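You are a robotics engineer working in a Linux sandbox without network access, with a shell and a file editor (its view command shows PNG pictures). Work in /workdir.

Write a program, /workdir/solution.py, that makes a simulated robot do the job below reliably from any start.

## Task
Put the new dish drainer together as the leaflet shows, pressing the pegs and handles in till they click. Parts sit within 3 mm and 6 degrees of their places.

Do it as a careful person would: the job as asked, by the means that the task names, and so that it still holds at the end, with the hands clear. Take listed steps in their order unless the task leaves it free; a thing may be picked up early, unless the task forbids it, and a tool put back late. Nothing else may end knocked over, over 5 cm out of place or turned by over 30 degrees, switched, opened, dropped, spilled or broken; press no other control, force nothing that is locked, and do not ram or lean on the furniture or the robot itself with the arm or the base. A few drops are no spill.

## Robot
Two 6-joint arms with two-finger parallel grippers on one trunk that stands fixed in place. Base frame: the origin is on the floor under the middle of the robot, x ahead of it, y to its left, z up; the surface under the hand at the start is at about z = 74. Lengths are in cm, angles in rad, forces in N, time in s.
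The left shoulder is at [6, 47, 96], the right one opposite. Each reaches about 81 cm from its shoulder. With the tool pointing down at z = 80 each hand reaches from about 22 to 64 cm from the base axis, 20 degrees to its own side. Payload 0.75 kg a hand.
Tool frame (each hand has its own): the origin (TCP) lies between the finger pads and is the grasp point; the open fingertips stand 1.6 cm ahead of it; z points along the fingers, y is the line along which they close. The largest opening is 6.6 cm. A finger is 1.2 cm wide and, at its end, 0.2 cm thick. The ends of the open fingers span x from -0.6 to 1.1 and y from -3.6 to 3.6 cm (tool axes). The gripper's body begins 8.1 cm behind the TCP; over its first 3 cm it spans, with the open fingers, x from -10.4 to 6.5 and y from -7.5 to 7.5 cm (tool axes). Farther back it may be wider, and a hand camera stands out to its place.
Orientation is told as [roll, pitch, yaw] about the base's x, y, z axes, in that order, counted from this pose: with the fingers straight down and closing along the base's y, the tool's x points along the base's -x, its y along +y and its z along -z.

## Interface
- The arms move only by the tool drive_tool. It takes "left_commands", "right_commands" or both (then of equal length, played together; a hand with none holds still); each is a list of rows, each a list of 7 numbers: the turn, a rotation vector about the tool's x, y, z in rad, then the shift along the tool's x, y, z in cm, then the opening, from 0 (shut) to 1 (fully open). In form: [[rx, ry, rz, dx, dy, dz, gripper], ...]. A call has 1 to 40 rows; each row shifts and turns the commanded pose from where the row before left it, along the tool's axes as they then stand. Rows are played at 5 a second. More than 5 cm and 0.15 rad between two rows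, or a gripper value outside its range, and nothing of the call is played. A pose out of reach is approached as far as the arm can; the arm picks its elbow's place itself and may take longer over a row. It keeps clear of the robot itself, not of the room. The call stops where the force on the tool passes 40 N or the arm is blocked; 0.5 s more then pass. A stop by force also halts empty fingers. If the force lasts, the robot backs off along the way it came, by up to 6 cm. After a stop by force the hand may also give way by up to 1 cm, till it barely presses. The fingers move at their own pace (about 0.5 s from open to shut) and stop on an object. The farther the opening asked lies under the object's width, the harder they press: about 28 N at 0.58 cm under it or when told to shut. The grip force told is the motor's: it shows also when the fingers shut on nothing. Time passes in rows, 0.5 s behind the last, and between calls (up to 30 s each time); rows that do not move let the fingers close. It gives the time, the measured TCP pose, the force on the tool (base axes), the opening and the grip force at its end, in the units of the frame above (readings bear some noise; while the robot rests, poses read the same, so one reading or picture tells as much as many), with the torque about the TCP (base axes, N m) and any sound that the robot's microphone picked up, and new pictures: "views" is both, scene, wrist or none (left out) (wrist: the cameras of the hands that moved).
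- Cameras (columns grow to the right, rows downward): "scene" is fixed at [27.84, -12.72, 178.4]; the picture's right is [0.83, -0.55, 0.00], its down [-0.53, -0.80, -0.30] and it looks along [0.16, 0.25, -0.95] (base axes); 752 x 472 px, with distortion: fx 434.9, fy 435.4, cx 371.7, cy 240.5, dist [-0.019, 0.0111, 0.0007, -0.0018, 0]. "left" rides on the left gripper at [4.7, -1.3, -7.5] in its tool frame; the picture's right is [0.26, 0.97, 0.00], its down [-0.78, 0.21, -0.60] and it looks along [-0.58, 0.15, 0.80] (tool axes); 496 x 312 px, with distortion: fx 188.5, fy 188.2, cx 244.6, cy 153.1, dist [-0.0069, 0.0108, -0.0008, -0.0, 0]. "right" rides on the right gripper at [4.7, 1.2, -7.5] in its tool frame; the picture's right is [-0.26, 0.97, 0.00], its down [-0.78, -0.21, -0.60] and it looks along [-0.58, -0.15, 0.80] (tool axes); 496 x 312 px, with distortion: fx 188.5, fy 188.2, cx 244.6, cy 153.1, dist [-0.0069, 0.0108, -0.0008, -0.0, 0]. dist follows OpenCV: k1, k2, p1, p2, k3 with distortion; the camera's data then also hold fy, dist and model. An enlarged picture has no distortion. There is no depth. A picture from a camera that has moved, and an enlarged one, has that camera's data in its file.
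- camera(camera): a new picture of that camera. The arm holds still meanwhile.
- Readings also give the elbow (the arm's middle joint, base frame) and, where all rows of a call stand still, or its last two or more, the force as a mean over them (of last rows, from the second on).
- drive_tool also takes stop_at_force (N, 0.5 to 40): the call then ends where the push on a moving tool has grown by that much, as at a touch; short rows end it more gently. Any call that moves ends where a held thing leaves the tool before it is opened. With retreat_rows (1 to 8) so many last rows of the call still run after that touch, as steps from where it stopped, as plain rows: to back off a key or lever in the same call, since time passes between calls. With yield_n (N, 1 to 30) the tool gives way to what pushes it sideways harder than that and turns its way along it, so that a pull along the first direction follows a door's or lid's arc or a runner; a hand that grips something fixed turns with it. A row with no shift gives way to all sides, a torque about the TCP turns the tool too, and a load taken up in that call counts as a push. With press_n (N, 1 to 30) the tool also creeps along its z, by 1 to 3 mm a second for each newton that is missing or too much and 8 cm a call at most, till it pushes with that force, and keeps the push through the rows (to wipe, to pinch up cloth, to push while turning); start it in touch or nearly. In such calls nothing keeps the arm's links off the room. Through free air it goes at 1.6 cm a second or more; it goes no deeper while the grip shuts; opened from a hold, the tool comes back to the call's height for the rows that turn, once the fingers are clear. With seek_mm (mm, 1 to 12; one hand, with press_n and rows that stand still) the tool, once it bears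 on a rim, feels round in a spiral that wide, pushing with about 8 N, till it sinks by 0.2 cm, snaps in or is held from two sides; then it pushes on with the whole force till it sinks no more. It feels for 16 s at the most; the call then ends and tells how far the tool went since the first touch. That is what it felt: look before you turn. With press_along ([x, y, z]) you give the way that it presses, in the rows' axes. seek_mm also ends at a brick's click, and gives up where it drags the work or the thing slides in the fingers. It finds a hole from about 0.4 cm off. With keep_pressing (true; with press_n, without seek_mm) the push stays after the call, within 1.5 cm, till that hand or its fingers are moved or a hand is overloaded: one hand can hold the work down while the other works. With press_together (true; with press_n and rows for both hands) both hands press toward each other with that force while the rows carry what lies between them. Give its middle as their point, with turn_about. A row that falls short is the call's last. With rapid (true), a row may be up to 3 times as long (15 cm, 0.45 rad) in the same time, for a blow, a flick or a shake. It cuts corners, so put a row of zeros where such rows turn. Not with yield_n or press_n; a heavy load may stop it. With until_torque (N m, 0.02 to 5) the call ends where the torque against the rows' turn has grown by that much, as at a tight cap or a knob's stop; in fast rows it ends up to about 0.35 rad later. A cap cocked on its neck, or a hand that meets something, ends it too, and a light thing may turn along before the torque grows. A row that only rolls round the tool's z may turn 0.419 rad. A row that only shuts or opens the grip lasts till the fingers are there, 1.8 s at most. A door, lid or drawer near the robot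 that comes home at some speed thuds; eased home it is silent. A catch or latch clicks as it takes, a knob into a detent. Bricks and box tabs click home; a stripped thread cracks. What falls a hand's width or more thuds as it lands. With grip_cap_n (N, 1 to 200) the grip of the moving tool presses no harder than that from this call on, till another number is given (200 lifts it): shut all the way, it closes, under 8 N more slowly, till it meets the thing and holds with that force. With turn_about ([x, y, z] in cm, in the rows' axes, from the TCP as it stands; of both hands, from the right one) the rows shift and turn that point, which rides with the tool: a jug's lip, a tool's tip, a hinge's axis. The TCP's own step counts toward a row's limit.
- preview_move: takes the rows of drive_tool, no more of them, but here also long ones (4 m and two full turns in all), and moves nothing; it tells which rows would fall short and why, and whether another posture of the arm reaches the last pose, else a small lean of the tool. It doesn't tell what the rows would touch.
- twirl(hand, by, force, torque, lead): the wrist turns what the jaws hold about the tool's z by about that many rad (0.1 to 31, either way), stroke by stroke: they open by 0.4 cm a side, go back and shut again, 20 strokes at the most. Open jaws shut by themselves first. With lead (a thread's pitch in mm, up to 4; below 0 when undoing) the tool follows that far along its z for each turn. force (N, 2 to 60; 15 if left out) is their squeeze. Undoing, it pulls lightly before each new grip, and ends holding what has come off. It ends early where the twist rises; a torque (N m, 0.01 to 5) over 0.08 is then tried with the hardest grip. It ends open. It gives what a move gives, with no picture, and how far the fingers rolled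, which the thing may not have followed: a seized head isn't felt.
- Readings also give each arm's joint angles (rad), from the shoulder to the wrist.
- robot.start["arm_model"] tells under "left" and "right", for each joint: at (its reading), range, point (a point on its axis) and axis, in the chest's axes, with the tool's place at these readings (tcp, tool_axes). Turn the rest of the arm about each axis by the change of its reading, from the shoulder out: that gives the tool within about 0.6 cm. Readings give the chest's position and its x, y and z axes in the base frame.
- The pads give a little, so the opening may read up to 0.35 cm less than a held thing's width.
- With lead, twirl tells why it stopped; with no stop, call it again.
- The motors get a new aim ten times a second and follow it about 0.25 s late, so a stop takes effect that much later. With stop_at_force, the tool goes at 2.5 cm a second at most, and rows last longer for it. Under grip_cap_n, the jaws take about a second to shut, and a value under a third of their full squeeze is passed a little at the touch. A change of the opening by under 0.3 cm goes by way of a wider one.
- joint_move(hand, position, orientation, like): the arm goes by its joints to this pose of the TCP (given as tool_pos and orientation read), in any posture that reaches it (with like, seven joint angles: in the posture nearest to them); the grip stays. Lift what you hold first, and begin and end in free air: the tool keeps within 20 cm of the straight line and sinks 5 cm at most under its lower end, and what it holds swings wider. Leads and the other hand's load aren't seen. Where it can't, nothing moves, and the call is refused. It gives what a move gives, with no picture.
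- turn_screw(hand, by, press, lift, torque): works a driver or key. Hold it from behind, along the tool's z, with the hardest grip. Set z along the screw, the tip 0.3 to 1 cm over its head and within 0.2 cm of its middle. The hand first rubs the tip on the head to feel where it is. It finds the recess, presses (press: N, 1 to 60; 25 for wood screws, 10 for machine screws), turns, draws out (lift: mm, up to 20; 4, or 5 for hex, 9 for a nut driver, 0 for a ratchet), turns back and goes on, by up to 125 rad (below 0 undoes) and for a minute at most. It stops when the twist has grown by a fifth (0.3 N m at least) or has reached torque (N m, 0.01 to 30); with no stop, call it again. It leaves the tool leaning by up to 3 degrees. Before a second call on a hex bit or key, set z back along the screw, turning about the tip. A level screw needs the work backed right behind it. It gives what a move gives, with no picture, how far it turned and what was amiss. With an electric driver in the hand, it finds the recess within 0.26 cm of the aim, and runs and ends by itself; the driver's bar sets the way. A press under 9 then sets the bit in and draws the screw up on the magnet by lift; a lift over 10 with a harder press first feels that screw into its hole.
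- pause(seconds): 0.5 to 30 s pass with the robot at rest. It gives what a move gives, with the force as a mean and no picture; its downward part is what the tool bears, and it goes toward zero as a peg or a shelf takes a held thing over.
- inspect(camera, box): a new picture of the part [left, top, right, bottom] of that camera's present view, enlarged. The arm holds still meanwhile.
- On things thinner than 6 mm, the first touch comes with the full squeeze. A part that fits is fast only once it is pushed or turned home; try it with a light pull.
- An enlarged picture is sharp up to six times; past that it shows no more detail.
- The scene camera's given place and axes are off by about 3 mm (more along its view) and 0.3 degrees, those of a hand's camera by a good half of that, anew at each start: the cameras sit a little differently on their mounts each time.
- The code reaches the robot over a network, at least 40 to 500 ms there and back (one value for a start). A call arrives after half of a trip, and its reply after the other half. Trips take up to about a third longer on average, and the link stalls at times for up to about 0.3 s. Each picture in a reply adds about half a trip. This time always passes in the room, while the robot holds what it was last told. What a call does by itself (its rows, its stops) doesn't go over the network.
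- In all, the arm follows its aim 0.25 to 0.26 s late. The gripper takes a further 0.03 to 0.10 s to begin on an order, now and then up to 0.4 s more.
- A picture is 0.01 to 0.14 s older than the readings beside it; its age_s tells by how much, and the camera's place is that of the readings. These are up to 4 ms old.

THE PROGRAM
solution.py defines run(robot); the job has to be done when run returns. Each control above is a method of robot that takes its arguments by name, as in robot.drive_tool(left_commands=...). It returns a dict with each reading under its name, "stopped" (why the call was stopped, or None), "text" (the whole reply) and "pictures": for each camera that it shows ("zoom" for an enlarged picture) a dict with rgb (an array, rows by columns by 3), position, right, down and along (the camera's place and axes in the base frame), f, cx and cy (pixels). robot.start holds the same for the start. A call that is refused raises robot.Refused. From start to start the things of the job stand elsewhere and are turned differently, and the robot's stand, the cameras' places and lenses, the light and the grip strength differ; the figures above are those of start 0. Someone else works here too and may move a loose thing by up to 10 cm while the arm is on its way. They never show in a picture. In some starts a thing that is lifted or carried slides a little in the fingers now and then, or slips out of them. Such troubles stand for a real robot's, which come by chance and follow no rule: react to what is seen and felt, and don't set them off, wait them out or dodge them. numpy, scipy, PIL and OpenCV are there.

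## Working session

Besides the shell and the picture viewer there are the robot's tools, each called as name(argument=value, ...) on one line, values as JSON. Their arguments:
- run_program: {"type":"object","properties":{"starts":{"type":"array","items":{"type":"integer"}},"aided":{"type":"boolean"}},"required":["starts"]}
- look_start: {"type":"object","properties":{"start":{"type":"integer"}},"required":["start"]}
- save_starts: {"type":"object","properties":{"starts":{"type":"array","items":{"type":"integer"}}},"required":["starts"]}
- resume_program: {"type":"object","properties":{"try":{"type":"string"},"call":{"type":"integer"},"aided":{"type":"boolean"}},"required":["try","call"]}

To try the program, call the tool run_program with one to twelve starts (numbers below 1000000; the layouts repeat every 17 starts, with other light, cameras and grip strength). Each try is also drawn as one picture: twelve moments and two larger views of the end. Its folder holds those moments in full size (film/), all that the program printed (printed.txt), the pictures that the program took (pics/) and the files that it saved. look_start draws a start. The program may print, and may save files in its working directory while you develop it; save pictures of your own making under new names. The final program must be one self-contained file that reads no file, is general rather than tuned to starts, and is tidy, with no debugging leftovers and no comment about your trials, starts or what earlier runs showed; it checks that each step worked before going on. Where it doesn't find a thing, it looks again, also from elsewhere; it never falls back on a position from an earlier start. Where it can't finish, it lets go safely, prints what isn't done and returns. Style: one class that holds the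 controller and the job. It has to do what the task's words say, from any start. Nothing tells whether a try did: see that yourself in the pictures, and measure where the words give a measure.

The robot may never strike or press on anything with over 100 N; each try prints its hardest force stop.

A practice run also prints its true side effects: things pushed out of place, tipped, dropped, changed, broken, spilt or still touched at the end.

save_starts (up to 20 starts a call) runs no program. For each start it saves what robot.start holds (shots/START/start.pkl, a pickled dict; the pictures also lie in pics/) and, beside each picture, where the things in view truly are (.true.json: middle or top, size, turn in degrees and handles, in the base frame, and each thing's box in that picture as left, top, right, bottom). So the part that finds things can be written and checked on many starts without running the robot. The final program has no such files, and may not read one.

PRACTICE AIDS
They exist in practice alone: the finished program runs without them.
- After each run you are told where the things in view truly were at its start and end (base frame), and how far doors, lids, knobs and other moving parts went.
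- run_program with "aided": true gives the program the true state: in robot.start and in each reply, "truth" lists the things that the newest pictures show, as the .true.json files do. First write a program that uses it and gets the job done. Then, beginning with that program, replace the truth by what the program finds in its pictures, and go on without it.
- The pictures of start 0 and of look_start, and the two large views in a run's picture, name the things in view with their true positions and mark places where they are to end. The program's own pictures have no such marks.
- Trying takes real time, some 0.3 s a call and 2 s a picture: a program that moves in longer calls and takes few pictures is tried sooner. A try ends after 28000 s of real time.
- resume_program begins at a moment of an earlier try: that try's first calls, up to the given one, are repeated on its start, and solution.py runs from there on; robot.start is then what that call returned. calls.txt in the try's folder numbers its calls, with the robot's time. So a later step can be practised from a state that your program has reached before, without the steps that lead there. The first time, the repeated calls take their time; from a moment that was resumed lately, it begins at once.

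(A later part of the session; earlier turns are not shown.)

```bash
cd /workdir; cat dev/c_vision.py
```

```text
# ---------------------------------------------------------------- pictures


def make_view(picture):
    """An undistorted picture with its camera's pose and the channels in which edges are sought."""
    T = np.eye(4)
    T[:3, :3] = Rotation.from_matrix(np.column_stack([picture[k] for k in ("right", "down", "along")])).as_matrix()
    T[:3, 3] = picture["position"]
    rgb = picture["rgb"].astype(np.float32)
    r, g, b = cv2.split(rgb)
    channels = [np.log(0.4 * g + 0.6 * b + 30),
                1.5 * np.clip((r - g) / (r + g + 20), 0.1, 0.6),
                1.5 * np.clip((g - r) / (r + g + 20), 0.0, 0.5),
                np.log(r + 30),
                4 * np.log(b + 200) - 2 * np.log(r + 200)]
    return SimpleNamespace(T=T, f=picture["f"], centre=np.array([picture["cx"], picture["cy"]]), rgb=rgb,
                           channels=channels, slopes={}, fits=[], hidden=np.zeros(r.shape, np.uint8), fingers=None)


def slopes(view, blur):
    """Gradients (channel, row, column, 2) of the view at this blur, scaled to the height of a step."""
    if blur not in view.slopes:
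        soft = [cv2.GaussianBlur(c, (0, 0), blur) for c in view.channels]
        gain = 2.5 * math.hypot(blur, 0.9) / 8
        view.slopes[blur] = np.stack([np.dstack([cv2.Sobel(c, -1, 1, 0), cv2.Sobel(c, -1, 0, 1)]) for c in soft]) * gain
    return view.slopes[blur]


def project(view, points):
    """Pixels and depths of points."""
    q = (np.asarray(points, float) - view.T[:3, 3]) @ view.T[:3, :3]
    depth = np.maximum(q[..., 2], 0.5)
    return view.centre + view.f * q[..., :2] / depth[..., None], depth


def lookup(image, pixels, outside=0):
    """The image's values at the nearest pixels."""
    x, y = np.rint(np.clip(pixels, -1, 9999)).astype(int).T
    inside = (x >= 0) & (y >= 0) & (x < image.shape[1]) & (y < image.shape[0])
    return np.where(inside, image[np.where(inside, y, 0), np.where(inside, x, 0)], outside).T


def paint_hull(mask, pixels):
    corners = np.rint(np.clip(pixels, -8000, 8000) * 8).astype(np.int32)
    cv2.fillConvexPoly(mask, cv2.convexHull(corners), 1, shift=3)


def silhouette(view, kind, T):
    mask = np.zeros_like(view.hidden)
    form = SHAPES[kind]
    for corners in form.blocks:
        pixels, depth = project(view, carry(T, corners))
        if depth.min() > 1:
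            paint_hull(mask, pixels)
    if len(form.rods):
        centres = carry(T, form.rods[:, :3])
        across = unit(np.cross(centres - view.T[:3, 3], view.T[:3, 1]))
        other = unit(np.cross(across, centres - view.T[:3, 3]))
        angles = np.arange(12)[:, None, None] * math.pi / 6
        pixels, depth = project(view, centres + form.rods[:, 6:7] * (np.cos(angles) * across + np.sin(angles) * other))
        for k in np.flatnonzero(depth.min(axis=0) > 1):
            paint_hull(mask, pixels[:, k])
    return mask


def grown(mask, pixels):
    size = 2 * max(1, round(pixels)) + 1
    return cv2.dilate(mask, np.ones((size, size), np.uint8))


def edges_of(view, kind, T, hidden=None, above=-1.0):
    """The edges that a thing at T shows in the view: point, tangent, way to the brighter side (own axes), channel."""
    form = SHAPES[kind]
    eye = carry(inverse(T), view.T[:3, 3])
    e = form.edges
    sight = unit(eye - e[:, :3])
    first, second = (e[:, 6:9] * sight).sum(1) > 0.06, (e[:, 9:12] * sight).sum(1) > 0.06
    both, outline = first & second, (first != second) & (e[:, 20] > 0)
    contrast = np.where(both, e[:, 18] - e[:, 19], np.where(e[:, 21] >= 0, 1, np.where(first, e[:, 18], e[:, 19]) - FLOOR))
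    side = np.where(first[:, None], e[:, 12:15], e[:, 15:18]) * np.sign(contrast)[:, None]
    channel = np.where(both, e[:, 22], np.maximum(e[:, 21], LIGHT))
    rows = [np.column_stack([e[:, :6], side, channel, outline])[(both | outline) & (contrast != 0)]]
    r = form.rods
    sight = unit(eye - r[:, :3])
    across = np.cross(r[:, 3:6], sight)
    slant = np.linalg.norm(across, axis=1)
    sides = [(r[slant > 0.12], sign * unit(across[slant > 0.12])) for sign in (-1, 1)]
    for k in np.flatnonzero((slant[1:-1] < np.minimum(slant[:-2], slant[2:]) - 1e-4) & (slant[1:-1] < 0.14)) + 1:
        sides.append((r[[k] * 24], unit(np.cross(ring(1, 1, 1, 0.26)[1], sight[k]))))
    for centres, out in sides:
        along = unit(np.cross(out, eye - centres[:, :3]))
        rows.append(np.column_stack([centres[:, :3] + centres[:, 6:7] * out, along, -out, centres[:, 7], np.ones(len(out))]))
    rows = np.vstack(rows)
    pixels, normals, depth = edge_pixels(view, rows, T)
    covered = view.hidden if hidden is None else view.hidden | hidden
    keep = (lookup(covered, pixels + 3 * normals, 1) == 0) & (lookup(covered, pixels - 3 * normals, 1) == 0)
    keep &= (depth > 2) & (rows[:, 2] > above)
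    if form.blocks:
        keep &= (rows[:, 10] == 0) | (lookup(silhouette(view, kind, T), pixels - 2.5 * normals) == 0)
    rows = rows[keep]
    if view.fingers:
        mount, opening = view.fingers
        rays = mount[:3, 3] + np.linspace(0.25, 0.97, 30)[:, None, None] * (carry(mount @ inverse(view.T) @ T, rows[:, :3]) - mount[:3, 3])
        rows = rows[hand_gaps(rays, opening + 0.24 * (1.6 - rays[..., 2]))[:2].min(axis=(0, 1)) > 0]
    if len(form.boxes):
        ray = eye - rows[:, None, :3]
        ray[np.abs(ray) < 1e-6] = 1e-6
        a, b = (form.boxes[:, :3] + 0.04 - rows[:, None, :3]) / ray, (form.boxes[:, 3:] - 0.04 - rows[:, None, :3]) / ray
        enter, leave = np.minimum(a, b).max(2), np.maximum(a, b).min(2)
        rows = rows[~((enter < leave) & (enter > 0)).any(1)]
    return rows


def edge_pixels(view, rows, T):
    """Pixels of the edges, their normals in the picture (toward the brighter side) and their depths."""
    points = carry(T, rows[:, :3])
    pixels, depth = project(view, points)
    along = project(view, points + 0.02 * rows[:, 3:6] @ T[:3, :3].T)[0] - pixels
    side = project(view, points + 0.02 * rows[:, 6:9] @ T[:3, :3].T)[0] - pixels
    normals = unit(along[:, ::-1] * [1, -1])
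    return pixels, normals * np.where((normals * side).sum(1) < 0, -1, 1)[:, None], depth


def match_edges(view, rows, T, reach):
    """For each edge: its pixel, its normal, the way along that to the best edge in the picture, and that one's weight."""
    pixels, normals, _ = edge_pixels(view, rows, T)
    blur = 2.0 if reach > 7 else 1.0
    ways = np.arange(-math.ceil(reach) - 1, math.ceil(reach) + 2)
    probes = (pixels[:, None] + ways[None, :, None] * normals[:, None]).astype(np.float32)
    found = np.zeros(probes.shape, np.float32)
    for channel in np.unique(rows[:, 9]).astype(int):
        mine = rows[:, 9] == channel
        found[mine] = cv2.remap(slopes(view, blur)[channel], probes[mine], None, cv2.INTER_LINEAR)
    rise = (found * normals[:, None]).sum(2)
    rise = np.where(rows[:, 9:10] == PALE, np.abs(rise), rise)
    straight = rise > 0.88 * np.linalg.norm(found, axis=2)
    left, mid, right = rise[:, :-2], rise[:, 1:-1], rise[:, 2:]
    worth = np.clip((mid - 0.03) / 0.12, 0, 1) * straight[:, 1:-1] * (mid >= left) * (mid > right)
    best = np.argmax(worth * np.sqrt(np.clip(mid, 0, 0.6)) * np.exp(-(ways[1:-1] / reach) ** 2), axis=1)
    k = np.arange(len(rows)), best
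    fine = 0.5 * (left[k] - right[k]) / np.minimum(left[k] - 2 * mid[k] + right[k], -1e-6)
    return pixels, normals, ways[1:-1][best] + np.clip(fine, -0.5, 0.5), worth[k]


def edge_rates(view, rows, T, normals, pivot):
    """How far each edge moves along its normal for a shift, and a turn about the pivot (outer axes)."""
    points = carry(T, rows[:, :3])
    pixels, depth = project(view, points)
    slant = ((pixels - view.centre) * normals).sum(1) / view.f
    rate = np.column_stack([normals, -slant]) @ view.T[:3, :3].T * (view.f / depth)[:, None]
    return np.hstack([rate, np.cross(points - pivot, rate)])


def refine(view, rows, T, prior, spread, reaches):
    """Moves T till its edges lie on the picture's. prior: the expected pose's frame (T's own at that pose, pivot) and spread."""
    expected, frame = prior
    axes = np.kron(np.eye(2), frame[:3, :3])
    stiffness = axes @ np.diag(1 / np.square(spread)) @ axes.T
    offset = inverse(expected) @ frame
    for reach in reaches:
        _, normals, way, weight = match_edges(view, rows, T, reach)
        here = T @ offset
        rates, gone = edge_rates(view, rows, T, normals, here[:3, 3]), step_between(frame, here)
        step, scale = np.zeros(6), max(0.7, reach / 4)
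        for soft in (2.0, 1.4, 1.0, 1.0):
            w = weight / (1 + ((way - rates @ step) / (soft * scale)) ** 2) ** 2 / (2.5 * scale) ** 2
            step = np.linalg.solve(rates.T * w @ rates + stiffness, rates.T * w @ way - stiffness @ gone)
        T = moved(here, step) @ inverse(offset)
    return T


def agreement(view, rows, T):
    """The share of the edges that the picture shows in their places."""
    if len(rows) < 12:
        return 0.0
    _, _, way, weight = match_edges(view, rows, T, 2.5)
    return float(np.mean(np.sqrt(weight) * np.exp(-(way / 1.5) ** 2)))


def hide_fingers(view, tool, opening):
    """Marks the pixels of a hand's view that its own fingers cover."""
    wedge = [(x, y, z) for z, xs, ys in ((1.65, (-0.4, 0.9), (0, 0.3)), (-4.4, (-2.6, 2.7), (0, 2.2))) for x in xs for y in ys]
    root = [(x, y, z) for z, xs in ((-4.0, (-3.0, 2.5)), (-5.0, (-3.0, 2.9)), (-6.6, (-3.0, 2.3))) for x in xs for y in (0, 4.4)]
    for side in (-1, 1):
        for corners in (wedge, root):
            paint_hull(view.hidden, project(view, carry(tool, (np.array(corners) + [0, opening / 2, 0]) * [1, side, 1]))[0])
    view.hidden = grown(view.hidden, 2)


def grid(*axes):
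    return np.stack(np.meshgrid(*axes, indexing="ij"), -1).reshape(-1, len(axes))


def span(reach, step):
    count = math.floor(reach / step + 0.5)
    return np.arange(-count, count + 1) * step


def likely_steps(view, rows, T, pivot, steps, slack, count):
    """Those few of the steps (shift, turn about the pivot) that best lay the edges within slack pixels of the picture's."""
    rows = rows[np.random.default_rng(0).permutation(len(rows))[:260]]
    _, normals, _ = edge_pixels(view, rows, T)
    sectors = np.rint(np.arctan2(normals[:, 1], normals[:, 0]) * 8 / math.pi).astype(int) % 16
    kinds, index = np.unique(rows[:, 9].astype(int) * 16 + sectors, return_inverse=True)
    maps = []
    for kind in kinds:
        slope = slopes(view, 1.3)[kind // 16]
        rise = slope @ np.float32([math.cos(kind * math.pi / 8), math.sin(kind * math.pi / 8)])
        rise = np.abs(rise) if kind // 16 == PALE else rise
        fit = np.clip((rise - 0.04) / 0.2, 0, 1) * (rise > 0.92 * cv2.magnitude(slope[..., 0].copy(), slope[..., 1].copy()))
        fit = cv2.GaussianBlur(cv2.dilate(fit, np.ones((2 * slack - 1,) * 2, np.uint8)), (0, 0), slack / 2)
        fit -= 0.7 * cv2.blur(fit, (10 * slack + 1,) * 2)
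        maps.append(cv2.copyMakeBorder(np.where(view.hidden > 0, np.float32(0), fit), 1, 1, 1, 1, cv2.BORDER_CONSTANT, value=0))
    maps, arms, scores = np.array(maps), (carry(T, rows[:, :3]) - pivot).astype(np.float32), []
    for chunk in np.array_split(steps, len(steps) // 1500 + 1):
        turns = (view.T[:3, :3].T @ Rotation.from_rotvec(chunk[:, 3:]).as_matrix()).astype(np.float32)
        q = turns @ arms.T + ((pivot + chunk[:, :3] - view.T[:3, 3]) @ view.T[:3, :3]).astype(np.float32)[:, :, None]
        scale = view.f / np.maximum(q[:, 2], 0.5)
        x = np.clip(q[:, 0] * scale + view.centre[0] + 1.5, 0, maps.shape[2] - 1).astype(np.int32)
        y = np.clip(q[:, 1] * scale + view.centre[1] + 1.5, 0, maps.shape[1] - 1).astype(np.int32)
        scores.append(maps[index, y, x].mean(1))
    scores, best = np.concatenate(scores), []
    middle = arms[:: max(1, len(arms) // 6)]
    places = steps[:, None, :3] + np.cross(steps[:, None, 3:], middle)
    apart = 4 * slack * np.linalg.norm(middle.mean(0) + pivot - view.T[:3, 3]) / view.f
    for _ in range(count):
        k = int(np.argmax(scores))
        best.append(steps[k])
        scores[np.linalg.norm(places - places[k], axis=2).max(1) < apart] = -9
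    return best


def about(pivot, step):
    """The motion that turns about the pivot and shifts, as a pose."""
    return pose(pivot + step[:3], step[3:]) @ pose(-pivot)


def scene_edges(view, things, others=()):
    """The edges of several things (kind, pose, height above which it shows) in the base frame, as far as nothing hides them."""
    eye, rows = view.T[:3, 3], []
    covers = [(np.linalg.norm(T[:3, 3] - eye), silhouette(view, kind, T)) for kind, T, _ in [*things, *others]]
    for k, (kind, T, above) in enumerate(things):
        hidden = np.zeros_like(view.hidden)
        for j, (far, cover) in enumerate(covers):
            if j != k and (far < covers[k][0] or not SHAPES[kind].blocks):
                hidden |= cover
        mine = edges_of(view, kind, T, hidden, above)
        mine[:, :9] = (mine[:, :9].reshape(-1, 3) @ T[:3, :3].T).reshape(-1, 9)
        mine[:, :3] += T[:3, 3]
        rows.append(mine)
    return np.vstack(rows)


def register(view, things, others, frame, spread, steps=None, slack=4):
    """The motion that lays the things on the view, and how well. It is a small one in the frame, or near one of the steps."""
    still, pivot = np.eye(4), frame[:3, 3]
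    rows = scene_edges(view, things, others)
    if len(rows) < 12:
        return still, 0.0
    tries = [still]
    if steps is not None:
        tries += [about(pivot, step) for step in likely_steps(view, rows, still, pivot, steps, slack, 4)]
    tries = [refine(view, rows, E, (still, frame), spread, (10, 7, 5, 3)) for E in tries]
    E = max(tries, key=lambda E: agreement(view, rows, E))
    camera, view.T = view.T, inverse(E) @ view.T
    rows = scene_edges(view, things, others)
    view.T = camera
    E = refine(view, rows, E, (still, frame), spread, (4, 3, 2, 2))
    view.fits.append((rows, E))
    return E, agreement(view, rows, E)
```

```bash
cd /workdir; cat dev/d_arm.py dev/g_dev.py; cat dev/ed.py dev/lg.sh dev/build.py
```

```text
# ---------------------------------------------------------------- the arms

SHOULDER = dict(left=np.array([6.0, 47.0, 96.0]), right=np.array([6.0, -47.0, 96.0]))
UPPER_ARM, FOREARM, HAND, STRETCHED = 30.6, 30.0, 20.0, 59.6
FULL_OPENING = 6.6
STIFFNESS = np.array([90, 240, 230, 25, 80, 10])  # N m per rad
# The robot keeps this hull of the hand (tool axes) out of its own body, which ends at this x and this z.
HULL = np.vstack([grid([-1.8, 1.8], [-4.2, 4.2], [1.6]), grid([-3, 3], [-6.2, 6.2], [-2.5, -6]), grid([-3, 6.8], [-6.2, 6.2], [-8.3])])
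BODY_ENDS = np.array([[18.3], [84.4]])


def wrist_of(hand, T):
    """The wrist's place from the shoulder, for one tool pose or an array of them."""
    return T[..., :3, 3] - HAND * T[..., :3, 2] - SHOULDER[hand]


def joints_of(hand, T):
    """Joint angles (first axis) that give the tool this pose, with the elbow up; the arm is stretched where it is too far."""
    x, y, z = np.moveaxis(wrist_of(hand, T), -1, 0)
    far = np.minimum(np.sqrt(x * x + y * y + z * z), STRETCHED)
    bend = np.arccos((far ** 2 - UPPER_ARM ** 2 - FOREARM ** 2) / (2 * UPPER_ARM * FOREARM))
    waist = np.arctan2(y, x)
    lift = np.arctan2(np.hypot(x, y), z) - np.arctan2(FOREARM * np.sin(bend), UPPER_ARM + FOREARM * np.cos(bend))
    c, s, down, out = (a[..., None] for a in (np.cos(waist), np.sin(waist), np.cos(lift + bend), np.sin(lift + bend)))
    ahead, aside = c * T[..., 0, :3] + s * T[..., 1, :3], c * T[..., 1, :3] - s * T[..., 0, :3]
    under, along = down * ahead - out * T[..., 2, :3], out * ahead + down * T[..., 2, :3]
    return np.array([waist, lift, bend, np.arctan2(aside[..., 2], under[..., 2]), np.arccos(np.clip(along[..., 2], -1, 1)),
                     np.arctan2(along[..., 1], -along[..., 0])])


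def strain(hand, T, margin=0.0):
    """A cost that is below 1 where the arm reaches the pose with room to spare."""
    q = joints_of(hand, T)
    far = np.linalg.norm(wrist_of(hand, T), axis=-1) + margin
    shares = [(far - 54) / 5, (30 - far) / 4, (abs(q[5]) - 2.3) / 0.5, (abs(q[3]) - 0.9) / 0.5, (0.8 - q[4]) / 0.4, (q[4] - 1.85) / 0.25]
    return np.max(shares, axis=0).clip(0) ** 4


def body_gap(T):
    """How far the hand stays from the robot's body, for one tool pose or an array of them."""
    return (T[..., ::2, :3] @ HULL.T + T[..., ::2, 3:] - BODY_ENDS).max(-2).min(-1)


def pose_of(hand, q):
    """The tool's pose at these joint angles."""
    return (flat(*SHOULDER[hand], q[0]) @ pose(turn=(0, q[1], 0)) @ pose((0, 0, UPPER_ARM), (0, q[2], 0))
            @ flat(0, 0, FOREARM, q[3]) @ pose(turn=(0, q[4], 0)) @ flat(0, 0, HAND, q[5]))


def joint_rates(hand, q):
    """The tool's step (rows) for a turn of each joint (columns)."""
    T = pose_of(hand, q)
    return np.column_stack([step_between(T, pose_of(hand, q + nudge)) for nudge in np.eye(6) * 1e-5]) / 1e-5


def play(q):
    """How far each joint's aim must lead before the joint follows, in rad. The shoulder's grows with its load."""
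    out = UPPER_ARM * math.sin(q[1]) + FOREARM * math.sin(q[1] + q[2])
    return np.array([0.003, 0.00026 * max(out, 25), 0.006, 0.004, 0.0035, 0.0035])


def tool_pose(place, orientation):
    T = pose(place)
    T[:3, :3] = Rotation.from_euler("xyz", orientation).as_matrix()
    return T @ TOOL_DOWN


def bearing(hand, T):
    x, y, _ = T[:3, 3] - SHOULDER[hand]
    return math.atan2(y, x)


def line(hand, A, B, pace):
    """Poses from A (left out) straight to B, turning the way that the wrist can."""
    ends = []
    for T in (A, B):
        angles = Rotation.from_matrix((T @ TOOL_DOWN)[:3, :3]).as_euler("xyz")
        angles[2] = bearing(hand, T) + wrap(angles[2] - bearing(hand, T))
        ends.append(np.r_[T[:3, 3], angles])
    way = ends[1] - ends[0]
    count = max(1, math.ceil(np.linalg.norm(way[:3]) / pace), math.ceil(np.linalg.norm(way[3:]) / (0.03 * pace)))
    return [tool_pose(*np.split(ends[0] + way * k / count, 2)) for k in range(1, count + 1)]


def rows_through(aims, opening):
    """The rows of drive_tool that lead from the first aim through the others."""
    rows = []
    for A, B in zip(aims, aims[1:]):
        step = inverse(A) @ B
        count = max(1, math.ceil(np.linalg.norm(step[:3, 3]) / 4.9), math.ceil(np.linalg.norm(turn_of(step)) / 0.145))
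        turn, shift = turn_of(step) / count, step[:3, 3] / count
        for k in range(count):
            rows.append([*turn.tolist(), *(shift @ pose(turn=k * turn)[:3, :3]).tolist(), min(1.0, max(0.0, opening / FULL_OPENING))])
    return rows


def hide_arm(view, hand, tool, elbow):
    """Marks the pixels of the scene camera's view that this arm covers."""
    joints = [(SHOULDER[hand] - 12 * UP, 11), (SHOULDER[hand], 5.5), (elbow, 6.8), (carry(tool, -HAND * UP), 5),
              (carry(tool, (-2.5, 0, -11)), 9.5), (tool[:3, 3], 3.5)]
    circle = ring(1, 1, 1, 0.4)[1] @ view.T[:3, :3].T
    for pair in zip(joints, joints[1:]):
        paint_hull(view.hidden, project(view, np.vstack([np.add(centre, radius * circle) for centre, radius in pair]))[0])


def hand_gaps(points, opening):
    """How far points (tool axes) lie outside the fingers, their roots, their rail, the camera and the gripper's body."""
    x, y, z = np.moveaxis(points, -1, 0)
    out, back, wide = np.abs(y) - opening / 2, 1.6 - z, np.abs(x - 0.25)
    pieces = [(-back, -out, 0.93 * (out - 0.2 - 0.39 * back), 0.95 * (wide - 0.6 - 0.34 * back), wide - 2.7, out - 4.4),
              (z + 4.1, wide - 2.7, -out, out - 4.4),
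              (z + 6.5, wide - 3.0, np.abs(y) - 7.5),
              (z + 6.4, np.abs(x - 4.7) - 2.0, np.abs(y) - 3.4),
              (z + 8.1, x - 6.5, -10.4 - x, np.abs(y) - 7.5)]
    return np.array([np.max(piece, axis=0) for piece in pieces])


def clearance(tool, opening, balls):
    """The gap between the hand and the nearest of these balls (centre, radius)."""
    near = balls[np.abs(balls[:, :3] - tool[:3, 3]).max(1) < 18]
    return float((hand_gaps((near[:, :3] - tool[:3, 3]) @ tool[:3, :3], opening) - near[:, 3]).min(initial=9))


import pickle
np.set_printoptions(precision=2, suppress=True, linewidth=200)
LOG = open("log.txt", "w"); VIEWS = []
NCALL = [0]; DUMP = [None]; TRUTH = [None]
def _note(self, *a, view=None, reply=None):
    if reply is not None:
        NCALL[0] += 1
        if reply.get('truth'): TRUTH[0] = reply['truth']
        if 'zoom' in reply.get('pictures', {}) and 'heard' not in reply['text']: return
        odd = [l for l in reply['text'].split('\n') if not l.startswith(('time', 'left_', 'right_', 'chest', 'left joints', 'right joints', 'stops so far')) and l.strip()]
        if odd: print('   TEXT', ' / '.join(odd)[:300], file=LOG, flush=True)
        return
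    def f(x):
        if isinstance(x, np.ndarray) and x.shape == (6,): return "[%.2f %.2f %.2f | %.1f %.1f %.1f]" % (*x[:3], *np.degrees(x[3:]))
        if isinstance(x, float): return "%.2f" % x
        if isinstance(x, tuple): return "(" + " ".join(map(f, x)) + ")"
        return str(x)
    tag = ""
    if view is not None:
        tag = "#%d" % len(VIEWS); VIEWS.append(1)
        raw = view.rgb.astype(np.uint8)[:, :, ::-1]
        im = cv2.resize(raw, None, fx=2, fy=2, interpolation=cv2.INTER_LINEAR)
        for px, n, way, w in view.drawn:
            for p, nn, aa, b in zip(px, n, way, w):
                q = (p + 0.5) * 2 - 0.5; t = nn[::-1] * [1, -1] * 1.2
                cv2.line(im, tuple(np.rint((q - t) * 8).astype(int)), tuple(np.rint((q + t) * 8).astype(int)), (0, 255, 0) if b > 0.2 and abs(aa) < 1.2 else (255, 0, 255), 1, cv2.LINE_AA, 3)
        cv2.putText(im, tag + " " + str(a[0]), (5, im.shape[0] - 8), 0, 0.8, (0, 255, 255), 2)
        cv2.imwrite("v%03d.jpg" % (len(VIEWS) - 1), im)
    print("%.0f/%d" % (self.state["time"], NCALL[0]), *map(f, a), tag, file=LOG, flush=True)
DrainerJob.note = _note
_mv = make_view
def make_view(p):
    v = _mv(p); v.drawn = []; return v
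_reg = register
def register(view, *a, **k):
    n = len(view.fits); T0 = view.T.copy(); out = _reg(view, *a, **k)
    if DUMP[0] and hasattr(view, 'tool'):
        pickle.dump(dict(png=cv2.imencode('.png', view.rgb.astype(np.uint8))[1], T=T0, f=view.f, centre=view.centre, hidden=cv2.imencode('.png', view.hidden)[1], fingers=view.fingers,
                         tool=view.tool, read=view.read, args=a[:4], wide=len(a) > 4 and a[4] is not None, out=out, call=NCALL[0], truth=TRUTH[0]), DUMP[0]); DUMP[0].flush()
    for rows, E in view.fits[n:]:
        if len(rows): view.drawn.append(match_edges(view, rows, E, 2.5))
    return out
KIND = {'drainer base': 'base', 'tall plate hoop': 'tall', 'low plate hoop': 'low', 'cutlery cup': 'cup', 'tumbler peg': 'peg', 'drainer handle': 'handle'}
def true_things(truth):
    return [(KIND[t['name']], flat(*t['centre'][:2], t['foot_top_z'][0], np.radians(t['yaw'] + (90 if KIND[t['name']] in ('tall', 'low', 'handle') else 0)))) for t in truth if t['name'] in KIND]
def true_survey(job):
    W = true_things(job.robot.camera(camera='scene')['truth'])
    job.dishes['base'] = [T for k, T in W if k == 'base'][0]
    H = [T for k, T in W if k in ('tall', 'low')]; P = [T for k, T in W if k == 'peg']; G = [T for k, T in W if k == 'handle']
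    job.dishes['hoop_tray'] = flat(*np.mean([T[:2, 3] for T in H], 0), 74, wrap(yaw_of(H[0]), np.pi))
    job.dishes['peg_tray'] = flat(*np.mean([T[:2, 3] for T in P], 0), 74, wrap(yaw_of(G[0]), np.pi)) @ pose((10.5, 0, 0))
    for p, T in zip(job.parts[-2:], [T for k, T in W if k == 'cup']): p.at = T
def _truth(self, part, place):
    tr = self.state.get('truth')
    if not tr: return ''
    out = ''
    b = [t for t in tr if t['name'] == 'drainer base']
    if b:
        self._tb = flat(*b[0]['centre'][:2], 74, np.radians(b[0]['yaw']))
    if part is not None:
        S = getattr(self, '_tb', self.dishes['base']) @ inverse(self.dishes['base']) @ place
        c = [t for t in tr if KIND.get(t['name']) == part.kind]
        if c:
            t = min(c, key=lambda t: np.linalg.norm(np.array(t['centre'][:2]) - S[:2, 3]))
            out = 'TRUE d %s z %.1f yaw %.0f tilt %s' % ((np.array(t['centre'][:2]) - S[:2, 3]) @ S[:2, :2], t['centre'][2] - t['size'][2] / 2 - 74.4, np.degrees(wrap(np.radians(t['yaw']) - yaw_of(S), np.pi / 2)), t['tilt'])
    if b: out += ' base %s %s' % (b[0]['centre'][:2], b[0]['yaw'])
    return out
DrainerJob.truth = _truth
def _devcheck(self, hand, part, things):
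    try: view = self.sight(hand, things)
    except RuntimeError: return
    P = self.place_of(part)
    steps = np.array([np.r_[P[:3, :3] @ s[:3], P[:3, :3] @ s[3:]] for s in np.array([(0, 0, .6, 0, .115, 0), (0, 0, .6, 0, -.115, 0), (0, 0, 1.2, 0, 0, 0), (0, 0, .6, .115, 0, 0), (0, 0, .6, -.115, 0, 0)])])
    E, score = register(view, [(part.kind, P, 1.15)], (), P, [0.2, 0.2, 0.6, 0.08, 0.08, 0.03], steps)
    self.note("CHECK", part.kind, score, step_between(np.eye(4), inverse(P) @ E @ P), self.truth(part, P), view=view)
DrainerJob.devcheck = _devcheck
def _verdict(self):
    tr = self.robot.camera(camera='scene').get('truth')
    if not tr: return ''
    b = [t for t in tr if t['name'] == 'drainer base'][0]; B = flat(*b['centre'][:2], 74, np.radians(b['yaw'])); bad = []
    for seat in SEATS:
        S = B @ seat_pose(seat); c = [t for t in tr if KIND.get(t['name']) == seat[0]]
        if not c: bad.append(seat); continue
        t = min(c, key=lambda t: np.linalg.norm(np.array(t['centre'][:2]) - S[:2, 3]))
        d = np.linalg.norm(np.array(t['centre'][:2]) - S[:2, 3]); z = t['centre'][2] - t['size'][2] / 2 - 74.4
        if d > 0.35 or z > 0.3 or t['tilt'] > 4: bad.append((seat[0], round(d, 2), round(z, 2), t['tilt']))
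    return 'VERDICT ' + (str(bad) if bad else 'ok')
DrainerJob.verdict = _verdict
def sub(f,a,b,n=1):
    s=open(f).read(); assert s.count(a)>=1,(f,a); assert n!=1 or s.count(a)==1,(f,a,s.count(a)); open(f,'w').write(s.replace(a,b))
def between(f,a,b,new):
    s=open(f).read(); i=s.index(a); j=s.index(b,i) if b else len(s); open(f,'w').write(s[:i]+new+s[j:])
# lg.sh run from to [pattern to drop]
awk -F'[/ ]' -v a=$2 -v b=$3 '{if ($1 ~ /^[0-9]+$/) t=$1; if (t>=a && t<=b) print}' /workdir/runs/$1/log.txt | grep -v -e "${4:-settle}" | sed 's/ base \[.*\] [-0-9.]*//; s/  */ /g' | cut -c1-${W:-170}
import sys,os
HERE=os.path.dirname(os.path.abspath(__file__))
open('/workdir/solution.py','w').write(''.join(open(os.path.join(HERE,n)).read() for n in sys.argv[1:]))
```

```bash
cd /workdir; cat dev/e_survey.py dev/e_zplan.py
```

```text
# ---------------------------------------------------------------- the table from above

CELL = 0.5
MAP_X, MAP_Y = np.arange(12, 88, CELL), np.arange(-66, 70, CELL)
PLANAR = [1.5, 1.5, 0.02, 0.001, 0.001, 0.1]


def from_above(view, image, height):
    """An image of the view, laid out on the map's cells at this height over the table."""
    pixels = project(view, grid(MAP_X, MAP_Y, [TABLE_Z + height]))[0].reshape(len(MAP_X), -1, 2)
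    return cv2.remap(image.astype(np.float32), pixels.astype(np.float32), None, cv2.INTER_LINEAR)


def colours(view):
    """Masks of the view's wood, greys, tray colour, red and teal. The wood's own colour sets the white balance."""
    r, g, b = cv2.split(np.log(cv2.GaussianBlur(view.rgb, (0, 0), 0.7) + 8))
    warm, yellow = r - g, g - b
    brown = (warm > 0.2) & (warm < 0.6) & (yellow > 0.1)
    warm, yellow = warm - np.median(warm[brown]) + 0.35, yellow - np.median(yellow[brown]) + 0.25
    light = np.exp(g - np.median(g[brown]))
    red, teal = (warm > 0.7) | ((warm > 0.14) & (yellow < 0.1) & (light < 0.65)), warm < -0.3
    return SimpleNamespace(wood=(warm > 0.24) & ~red & (yellow > 0.1), grey=(np.abs(warm) < 0.14) & (np.abs(yellow) < 0.13),
                           tray=(warm < 0.23) & ~teal & (yellow > 0.17), red=red, teal=teal, light=light)


def table_edge(view, masks):
    """How far ahead the table begins."""
    middle = np.abs(MAP_Y) < 55
    wood = from_above(view, masks.wood * masks.light, 0)[:, middle].mean(1)
    rise = wood[3:] - wood[:-3]
    return float(MAP_X[np.argmax(rise[: len(rise) * 2 // 5])] + 1.5 * CELL)


def peaks(scores, count, apart):
    """The best few cells (x, y, layer) of scores (layer, x, y) that lie apart from each other."""
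    layers, best, found = scores.argmax(0), scores.max(0), []
    for _ in range(count):
        i, j = np.unravel_index(np.argmax(best), best.shape)
        found.append((MAP_X[i], MAP_Y[j], layers[i, j]))
        best[np.hypot(MAP_X[:, None] - MAP_X[i], MAP_Y - MAP_Y[j]) < apart] = -9
    return found


def dish_guesses(view, masks, kind):
    """Poses at which a patch of the dish's colour and size lies, either way round."""
    own = masks.grey if kind == "base" else masks.tray
    patch = from_above(view, np.where(view.hidden, 0.4, own + 0.5 * (masks.red | masks.teal)), 1.0) * (MAP_X[:, None] > BODY_ENDS[0])
    half = SHAPES[kind].edges[:, :2].max(0)
    cells, yaws, scores = grid(span(23, CELL), span(23, CELL), [0]), np.radians(np.arange(0, 180, 4)), []
    for yaw in yaws:
        out = (np.abs(carry(flat(0, 0, 0, -yaw), cells)[:, :2]) - half).max(1).reshape(int(math.sqrt(len(cells))), -1)
        inside, border, around = out < 0, (out < 0) & (out > -2), (out > 0) & (out < 2)
        kernel = 0.5 * inside / inside.sum() + 0.5 * border / border.sum() - 0.7 * around / around.sum()
        scores.append(cv2.filter2D(patch, -1, kernel.astype(np.float32)))
    return [flat(x, y, TABLE_Z, yaws[k] + flip) for x, y, k in peaks(np.array(scores), 3, 12) for flip in (0, math.pi)]


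def cup_guesses(view, masks):
    """Places at which something red of a cup's size stands."""
    layers = [cv2.blur(from_above(view, masks.red, height), (9, 9)) for height in (1.0, 3.5, 6.0, 8.8)]
    beyond = np.minimum(*[cv2.blur(from_above(view, masks.red, height), (9, 9)) for height in (-5.0, 14.5)])
    scores = 0.5 * np.mean(layers, axis=0) + 0.5 * np.min(layers, axis=0) - 0.1 * beyond
    return [(x, y) for x, y, _ in peaks(scores[None], 6, 5.5) if scores[MAP_X == x, MAP_Y == y] > 0.45]


def fit_flat(view, host, contents, T, others=(), shift=1.5, turn=0.07, slack=2):
    """Lays a thing that stands on the table, with what it holds, on a view of the scene camera."""
    things = [(host, T, -1)] + [(kind, T @ at, 1.15) for kind, at in contents]
    steps = grid(span(shift, 0.3), span(shift, 0.3), [0], [0], [0], span(turn, 0.025 if contents or host != "cup" else 0.1))
    E, score = register(view, things, others, T, PLANAR, steps, slack)
    T = E @ T
    shown = 1 - lookup(view.hidden, project(view, carry(T, SHAPES[host].edges[:, :3]))[0], 1).mean()
    return flat(*T[:3, 3], yaw_of(T)), score * min(1, shown / 0.4)


def find_dish(view, masks, name, contents, last):
    """The pose of the base or of a tray, sought first where it last stood, and how well it fits."""
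    fits = [fit_flat(view, name, contents, T) for T in last]
    if not fits or fits[0][1] < 0.5:
        for T in dish_guesses(view, masks, name):
            fits.append(fit_flat(view, name, contents, T))
            if fits[-1][1] > 0.5:
                break
    return max(fits, key=lambda fit: fit[1])


def distances(cells):
    """How far each cell of the map lies from these cells; inside them it is negative."""
    cells = cv2.morphologyEx(cells.astype(np.uint8), cv2.MORPH_OPEN, np.ones((4, 4), np.uint8))
    return CELL * (cv2.distanceTransform(1 - cells, cv2.DIST_L2, 5) - cv2.distanceTransform(cells, cv2.DIST_L2, 5))


def ground(view, masks, things, edge):
    """Two maps: how far each cell lies from anything but these things (kind, pose), and how far bare table is seen round it.

    Greys near the table's edge are the floor's or the robot's. What is not seen counts as free only in the table's front part.
    """
    known = np.zeros_like(view.hidden)
    for kind, T in things:
        paint_hull(known, project(view, carry(T, np.vstack([SHAPES[kind].edges[:, :3], SHAPES[kind].rods[:, :3]])))[0])
    strange = from_above(view, ~masks.wood & (grown(known, 4) == 0) & (masks.light > 0.3), 0) > 0.5
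    unseen = [from_above(view, view.hidden == 0, height) < 0.5 for height in (0, 9.5)]
    floor = (grown((from_above(view, masks.grey, 0) > 0.5).astype(np.uint8), 2) > 0) & (MAP_X[:, None] < edge + 25)
    ahead = MAP_X[:, None] - edge
    return distances(np.where(unseen[0], ahead > 42, strange & ~floor & (ahead > 2))), distances(strange | unseen[0] | unseen[1] | (ahead < 0))


# ---------------------------------------------------------------- grasps

# Per kind: height of the grip on the part, its width there, the opening to come with and the one to let go with.
GRIP = dict(tall=(8.95, 0.7, 2.8, 1.3), low=(6.15, 0.7, 2.8, 1.2), handle=(6.0, 0.9, 3.0, 1.6), peg=(7.2, 1.2, 3.4, 2.4), cup=(7.4, 5.2, 6.6, 6.1))
# Parts travel this far above their seats.
CARRY = 10.9


def grasps(kind):
    """Tool poses in the part's frame by style and turn, and a cost for each style. The tool leans with its camera's side down."""
    count = dict(peg=12, cup=4).get(kind, 2)
    styles = grid([0, 0.2, 0.36, 0.5, 0.64][kind == "handle":], [0, -0.12, 0.12] if kind in ("tall", "low") else [0])
    poses = [[flat(0, 0, GRIP[kind][0], 2 * math.pi * k / count) @ pose((0 if kind == "peg" else -2.4 * lean, 0, 0), (roll, 0, 0))
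              @ pose(turn=(0, -lean, 0)) @ TOOL_DOWN @ pose((-0.25, 0, -0.7)) for k in range(count)] for lean, roll in styles]
    return np.array(poses), 0.5 * styles[:, 0] + 12 * styles[:, 0] ** 4 + np.abs(styles[:, 1])


GRASPS = {kind: grasps(kind) for kind in GRIP}

# The base is moved by a grip across its rim and the wall of an empty socket: place, turn and width of such grips.
RIM_GRIPS = [(x, -8.875, 0, 5.25) for x in (-10.8, -3.6, 3.6, 10.8)] + [(x, 0, QUARTER, 2.8) for x in (-15.6, 15.6)] + [(9.5, 10.665, 0, 1.67)]
# For each way to hold the base: the tool's pose in the base's frame, the width and the lean.
HOLDS = [(flat(x, y, 0.75, turn + flip) @ pose((0, 0, 0.6 * lean), (0, -lean, 0)) @ TOOL_DOWN @ pose((-0.25, 0, -1.6)), width, lean)
         for x, y, turn, width in RIM_GRIPS for flip in (0, math.pi) for lean in (0, 0.35)]


def seat_pose(seat):
    _, x, y, turn = seat
    return flat(x, y, FLOOR_Z, turn)


def balls_of(things):
    """Balls (centre, radius) that cover the upper parts of these things (kind, pose)."""
    return np.vstack([np.zeros((0, 4))] + [np.column_stack([carry(T, SHAPES[kind].balls[:, :3]), SHAPES[kind].balls[:, 3]]) for kind, T in things])


def crowding(tools, opening, balls):
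    """For each of the tool's poses, a cost for the hand's coming near the balls."""
    gaps = np.reshape([clearance(T, opening, balls) for T in tools.reshape(-1, 4, 4)], tools.shape[:-2])
    return (np.maximum(1.2 - gaps, 0) / 0.9) ** 2 + 20 * (gaps < 0)


# ---------------------------------------------------------------- where the base should stand

SHIFT_STEP, TURN_STEP, TURNS = 1.25, math.pi / 24, 48
NEVER = 1e4


def over_table(poses, points):
    """Where points of a level frame lie (pose, point, x and y) at each of its poses."""
    return np.tensordot(poses[:, :2, [0, 1, 3]], np.column_stack([points[:, :2], np.ones(len(points))]), (2, 1)).transpose(0, 2, 1)


def at_cells(image, points):
    """A map's values under the points."""
    i = np.clip((points[..., 0] - MAP_X[0]) / CELL + 0.5, 0, len(MAP_X) - 1).astype(int)
    j = np.clip((points[..., 1] - MAP_Y[0]) / CELL + 0.5, 0, len(MAP_Y) - 1).astype(int)
    return image[i, j]


def gaps_to(T, half, radius):
    """How far each cell of the map lies outside a rounded rectangle."""
    out = np.abs(carry(inverse(T), grid(MAP_X, MAP_Y, [0]))[:, :2]) - half + radius
    return (np.linalg.norm(out.clip(0), axis=1) + out.max(1).clip(None, 0) - radius).reshape(len(MAP_X), -1)


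def height_map(balls, trays):
    """For each cell, the height that the hand has to stay above."""
    heights = np.zeros((len(MAP_X), len(MAP_Y)), np.float32)
    for T in trays:
        heights[gaps_to(T, (14.5, 11.5), 1.8) < 0.2] = TABLE_Z + 1.5
    for x, y, z, radius in balls[np.argsort(balls[:, 2])]:
        centre = round((y - MAP_Y[0]) / CELL), round((x - MAP_X[0]) / CELL)
        cv2.circle(heights, centre, round((radius + 1.3) / CELL), z + radius + 0.8, -1)
    return heights


def bumps(bases, tool, opening, heights):
    """At which poses of the base the hand, at this pose in the base's frame, comes under the heights."""
    out = opening / 2
    points = carry(tool, np.vstack([grid([0.25], [-out - 0.3, out + 0.3], [1.5]), grid([-1.3, 1.8], [-out - 1.3, out + 1.3], [-1.3]),
                                    grid([-2.4, 0, 2.9], [-out - 4.4, -out - 2, out + 2, out + 4.4], [-4.1]),
                                    grid([-2.7, 3.2], span(7.5, 2.5), [-6.5]), grid([6.7], span(3.4, 2.2), [-6.4]), grid([6.5], span(7.5, 2.5), [-8.1])]))
    points = points[TABLE_Z + points[:, 2] < heights.max()]
    return (TABLE_Z + points[:, 2] < at_cells(heights, over_table(bases, points))).any(1)


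def base_lattice(base, gaps, bounds, cups, edge):
    """The poses that the base can take: poses, the present one's number, pairs of neighbours, the cost of each such move and of each pose.

    gaps, bounds and cups: maps of the distances to what it should not touch, to what it must stay out of, and to the cups.
    """
    xs, ys = base[0, 3] + span(30, SHIFT_STEP), base[1, 3] + span(30, SHIFT_STEP)
    xs = xs[(xs >= min(edge + 9, base[0, 3])) & (xs <= max(edge + 30, base[0, 3]))]
    cells = grid(xs, ys, yaw_of(base) + TURN_STEP * np.arange(TURNS))
    poses = np.tile(np.eye(4), (len(cells), 1, 1))
    poses[:, :3, :3] = Rotation.from_rotvec(cells[:, 2:] * UP).as_matrix()
    poses[:, :3, 3] = cells * [1, 1, 0] + TABLE_Z * UP
    outlines = over_table(poses, ring(17, 11.5, 1.65, 2.5)[0])
    gap, bound = at_cells(gaps, outlines).min(1), at_cells(bounds, outlines).min(1)
    here = np.argmin(np.abs(poses - base).sum((1, 2)))
    free = bound >= min(0, bound[here])
    number = np.where(free, np.cumsum(free) - 1, -1).reshape(len(xs), len(ys), TURNS)
    overhang = np.maximum(edge - outlines[free, :, 0].min(1), 0)
    unease = 0.1 * np.maximum(0.8 - gap[free], 0) + 0.002 * overhang ** 2
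    toll = 1 + np.maximum(1.2 - gap[free], 0) ** 2 + 1.5 * (at_cells(cups, outlines[free]).min(1) < 2) + 0.015 * overhang ** 2
    padded, pairs, costs = np.pad(number, ((1, 1), (1, 1), (0, 0)), constant_values=-1), [], []
    for i, j, k in grid(*[[-1, 0, 1]] * 3)[14:]:
        other = np.roll(padded, (i, j, k), (0, 1, 2))[1:-1, 1:-1]
        both = (number >= 0) & (other >= 0)
        pairs.append(np.column_stack([number[both], other[both]]))
        costs.append(0.012 * math.hypot(SHIFT_STEP * i, SHIFT_STEP * j, 14 * TURN_STEP * k) * toll[pairs[-1]].sum(1))
    return SimpleNamespace(poses=poses[free], here=number.ravel()[here], pairs=np.vstack(pairs), costs=np.concatenate(costs), unease=unease, overhang=overhang)


def hold_graph(lattice, heights, effort):
    """Nodes: each pose of the base, free and then in each hold that a hand can have on it. Links: taking hold, letting go and dragging."""
    count = len(lattice.poses)
    holds, states, links = [(None, -1)], [np.arange(count)], []
    for hand in SHOULDER:
        for k, (G, width, lean) in enumerate(HOLDS):
            cost = effort(hand, lattice.poses @ G, 0, 1.0)
            able = np.flatnonzero(cost < 1)
            able = able[~bumps(lattice.poses[able], G, width, heights)]
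            node = np.full(count, -1)
            node[able] = sum(map(len, states)) + np.arange(len(able))
            ends = able[~bumps(lattice.poses[able], G, width + 1.3, heights)]
            ends_cost = 0.7 + lean + cost[ends]
            pairs = node[lattice.pairs]
            both = (pairs >= 0).all(1)
            links += [np.column_stack([ends, node[ends], ends_cost, np.full(len(ends), k)]),
                      np.column_stack([pairs[both], lattice.costs[both] * (1 + cost[lattice.pairs[both, 0]]), np.full(both.sum(), k)])]
            holds += [(hand, k)]
            states.append(able)
    return SimpleNamespace(links=np.vstack(links), state=np.concatenate(states), hold=np.repeat(np.arange(len(holds)), list(map(len, states))), holds=holds)


def after_drags(graph, costs, filled):
    """The least cost of each pose if the base may first be dragged, with these seats filled; and the node from which each node is reached."""
    balls = balls_of([(seat[0], seat_pose(seat)) for seat in filled])
    usable = np.array([clearance(G, width + 1.3, balls) > 0.6 and all(math.dist(seat[1:3], G[:2, 3]) > 3 for seat in filled) for G, width, _ in HOLDS])
    a, b, cost, _ = graph.links[usable[graph.links[:, 3].astype(int)]].T
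    source, known, cost = len(graph.state), np.flatnonzero(costs < NEVER), cost * (1 + len(filled) / 14)
    matrix = csr_matrix((np.r_[cost, cost, costs[known] + 1], (np.r_[a, b, np.full(len(known), source)], np.r_[b, a, known])), (source + 1,) * 2)
    least, before = dijkstra(matrix, indices=source, return_predecessors=True)
    return least[: len(costs)] - 1, before


def cheapest_course(lattice, graph, steps, filled, seating, reluctance):
    """The drags and seatings that finish the job.

    steps: for each, the orders of (seat, part) that it may be done in. seating gives the cost of one for each pose of the base.
    reluctance: what it costs more to begin with a drag.
    """
    elsewhere = np.arange(len(lattice.poses)) != lattice.here
    costs, history = np.where(elsewhere, np.inf, 0), []
    for orders in steps:
        first, tried = after_drags(graph, costs, filled), []
        if not history:
            first[0][elsewhere] += reluctance
        for order in orders:
            done, trail = list(filled), []
            for seat, part in order:
                if not trail:
                    mine, before = first
                elif seat[0] in ("tall", "low"):
                    before = None
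                else:
                    mine, before = after_drags(graph, mine, done)
                mine = mine + seating(seat, part, done)
                done.append(seat)
                trail.append((seat, part, before))
            tried.append((mine, trail))
        costs, filled = np.min([mine for mine, _ in tried], axis=0), done
        history.append(tried)
    costs = costs + 0.3 * np.maximum(lattice.overhang - 1, 0)
    node, course = int(np.argmin(costs)), []
    total = costs[node]
    for tried in history[::-1] if total < NEVER else []:
        for seat, part, before in min(tried, key=lambda option: option[0][node])[1][::-1]:
            course.append(SimpleNamespace(seat=seat, part=part, path=[]))
            while before is not None and before[node] < len(graph.state):
                held, node = graph.hold[node], before[node]
                if graph.hold[node] and not held:
                    hand, k = graph.holds[graph.hold[node]]
                    course.append(SimpleNamespace(seat=None, hand=hand, hold=HOLDS[k], path=[]))
                if graph.hold[node]:
                    course[-1].path.insert(0, lattice.poses[graph.state[node]])
    return course[::-1], total
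```

```bash
cd /workdir; ls runs; cat dev/st2.py; cat dev/seg.py; cat dev/x4.py
```

```text
002_start7
003_start1
005_start7
006_start16
007_start16
008_start7
009_start1
009_start13
009_start6
009_start9
010_start9
011_start9
012_start9
013_start9
014_start12
015_start17
015_start18
015_start19
015_start20
015_start21
015_start22
015_start23
015_start24
015_start25
015_start26
015_start27
015_start28
016_start0
016_start13
016_start2
016_start4
016_start5
016_start9
017_start35
017_start37
017_start38
017_start40
017_start41
017_start42
017_start44
017_start45
017_start46
017_start48
017_start49
017_start50
018_start46
019_start46
020_start35
021_start37
021_start48
021_start49
021_start50
import re,sys,glob,numpy as np,collections
np.set_printoptions(precision=2,suppress=True,linewidth=200)
D=collections.defaultdict(list)
def v6(l): 
    m=re.search(r'\[([^\[\]]*?)\|(.*?)\]',l); return np.array((m[1]+m[2]).split(),float)
for f in sorted(sum([glob.glob(a+'/log.txt') for a in sys.argv[1:]],[])):
    cur=None; ns=0
    for l in open(f):
        w=l.split()
        if len(w)<2: continue
        if w[1]=='FIT': cur=dict(kind=w[2][1:],pts=set(),att=0,f=f,t=w[0],tilt=0); D[cur['kind']].append(cur)
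        if cur is None: continue
        if w[1]=='over': cur['att']+=1; cur.setdefault('over',v6(l))
        if w[1]=='down': cur.setdefault('down',v6(l))
        if w[1]=='touch': cur['pts'].add((cur['att'],l[l.index('['):l.index(']')]))
        m=re.search(r'tilt (\d+)',l)
        if m and w[1] in('touch','push'): cur['tilt']=max(cur['tilt'],int(m[1]))
        if w[1]=='push': cur['F']=int(w[2])
        if w[1]=='CHECK': cur['end']=int(m[1]) if m else -1
for k,L in D.items():
    L=[c for c in L if 'down' in c]
    o=np.array([c['over'][:3] for c in L]); d=np.array([c['down'][:3] for c in L])
    print(k,len(L),'over rms',np.sqrt((o[:,:2]**2).mean(0)),'z',o[:,2].mean().round(2),o[:,2].std().round(2),'down rms',np.sqrt((d[:,:2]**2).mean(0)),'max',np.abs(d[:,:2]).max(0))
    print('   points',[len(c['pts']) for c in L]); print('   attempts',[c['att'] for c in L if c['att']>1],'maxtilt',[c['tilt'] for c in L]); print('   end tilt',[c.get('end') for c in L])
    if k in('peg','handle'): print('   F',[c.get('F',0) for c in L])
import sys,re,glob
# seg.py kind pattern [max lines]
for f in sorted(glob.glob(sys.argv[2]+'/log.txt')):
    on=False;n=0
    for l in open(f):
        if ' FIT ' in l: on=('('+sys.argv[1]) in l; n=0
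        if on and re.search(sys.argv[4] if len(sys.argv)>4 else r'FIT|over|down|touch|push|seated|RESULT|CHECK|TROUBLE|TEXT',l):
            n+=1
            if n<=int(sys.argv[3]): print((f.split('/')[1][4:]+' ' if n==1 else '  ')+re.sub(r' +',' ',re.sub(r' base \[.*?\] [-0-9.]*|TRUE ','',l.strip())))
def run(robot):
    job=DrainerJob(robot)
    for h in SHOULDER: job.park(h)
    true_survey(job)
    out={'start':{k:v for k,v in robot.start.items() if k!='pictures'}}
    r=robot.inspect(camera='scene',box=[0,0,752,472]); out['full']=r['pictures']['zoom']; out['truth']=r['truth']; out['dishes']=job.dishes
    out['cups']=[p.at for p in job.parts if p.kind=='cup']
    c=make_view(r['pictures']['zoom'])
    out['zooms']=[]
    for P,half in [(T[:3,3],21 if k=='base' else 19) for k,T in job.dishes.items()]+[(T[:3,3]+[0,0,5],10) for T in out['cups']]:
        (u,v),d=project(c,P); a=half*c.f/d
        box=[max(0,int(u-a)),max(0,int(v-a)),min(752,int(u+a)),min(472,int(v+a))]
        out['zooms'].append((box,robot.inspect(camera='scene',box=box)['pictures']['zoom']))
    pickle.dump(out,open('survey.pkl','wb'))
```

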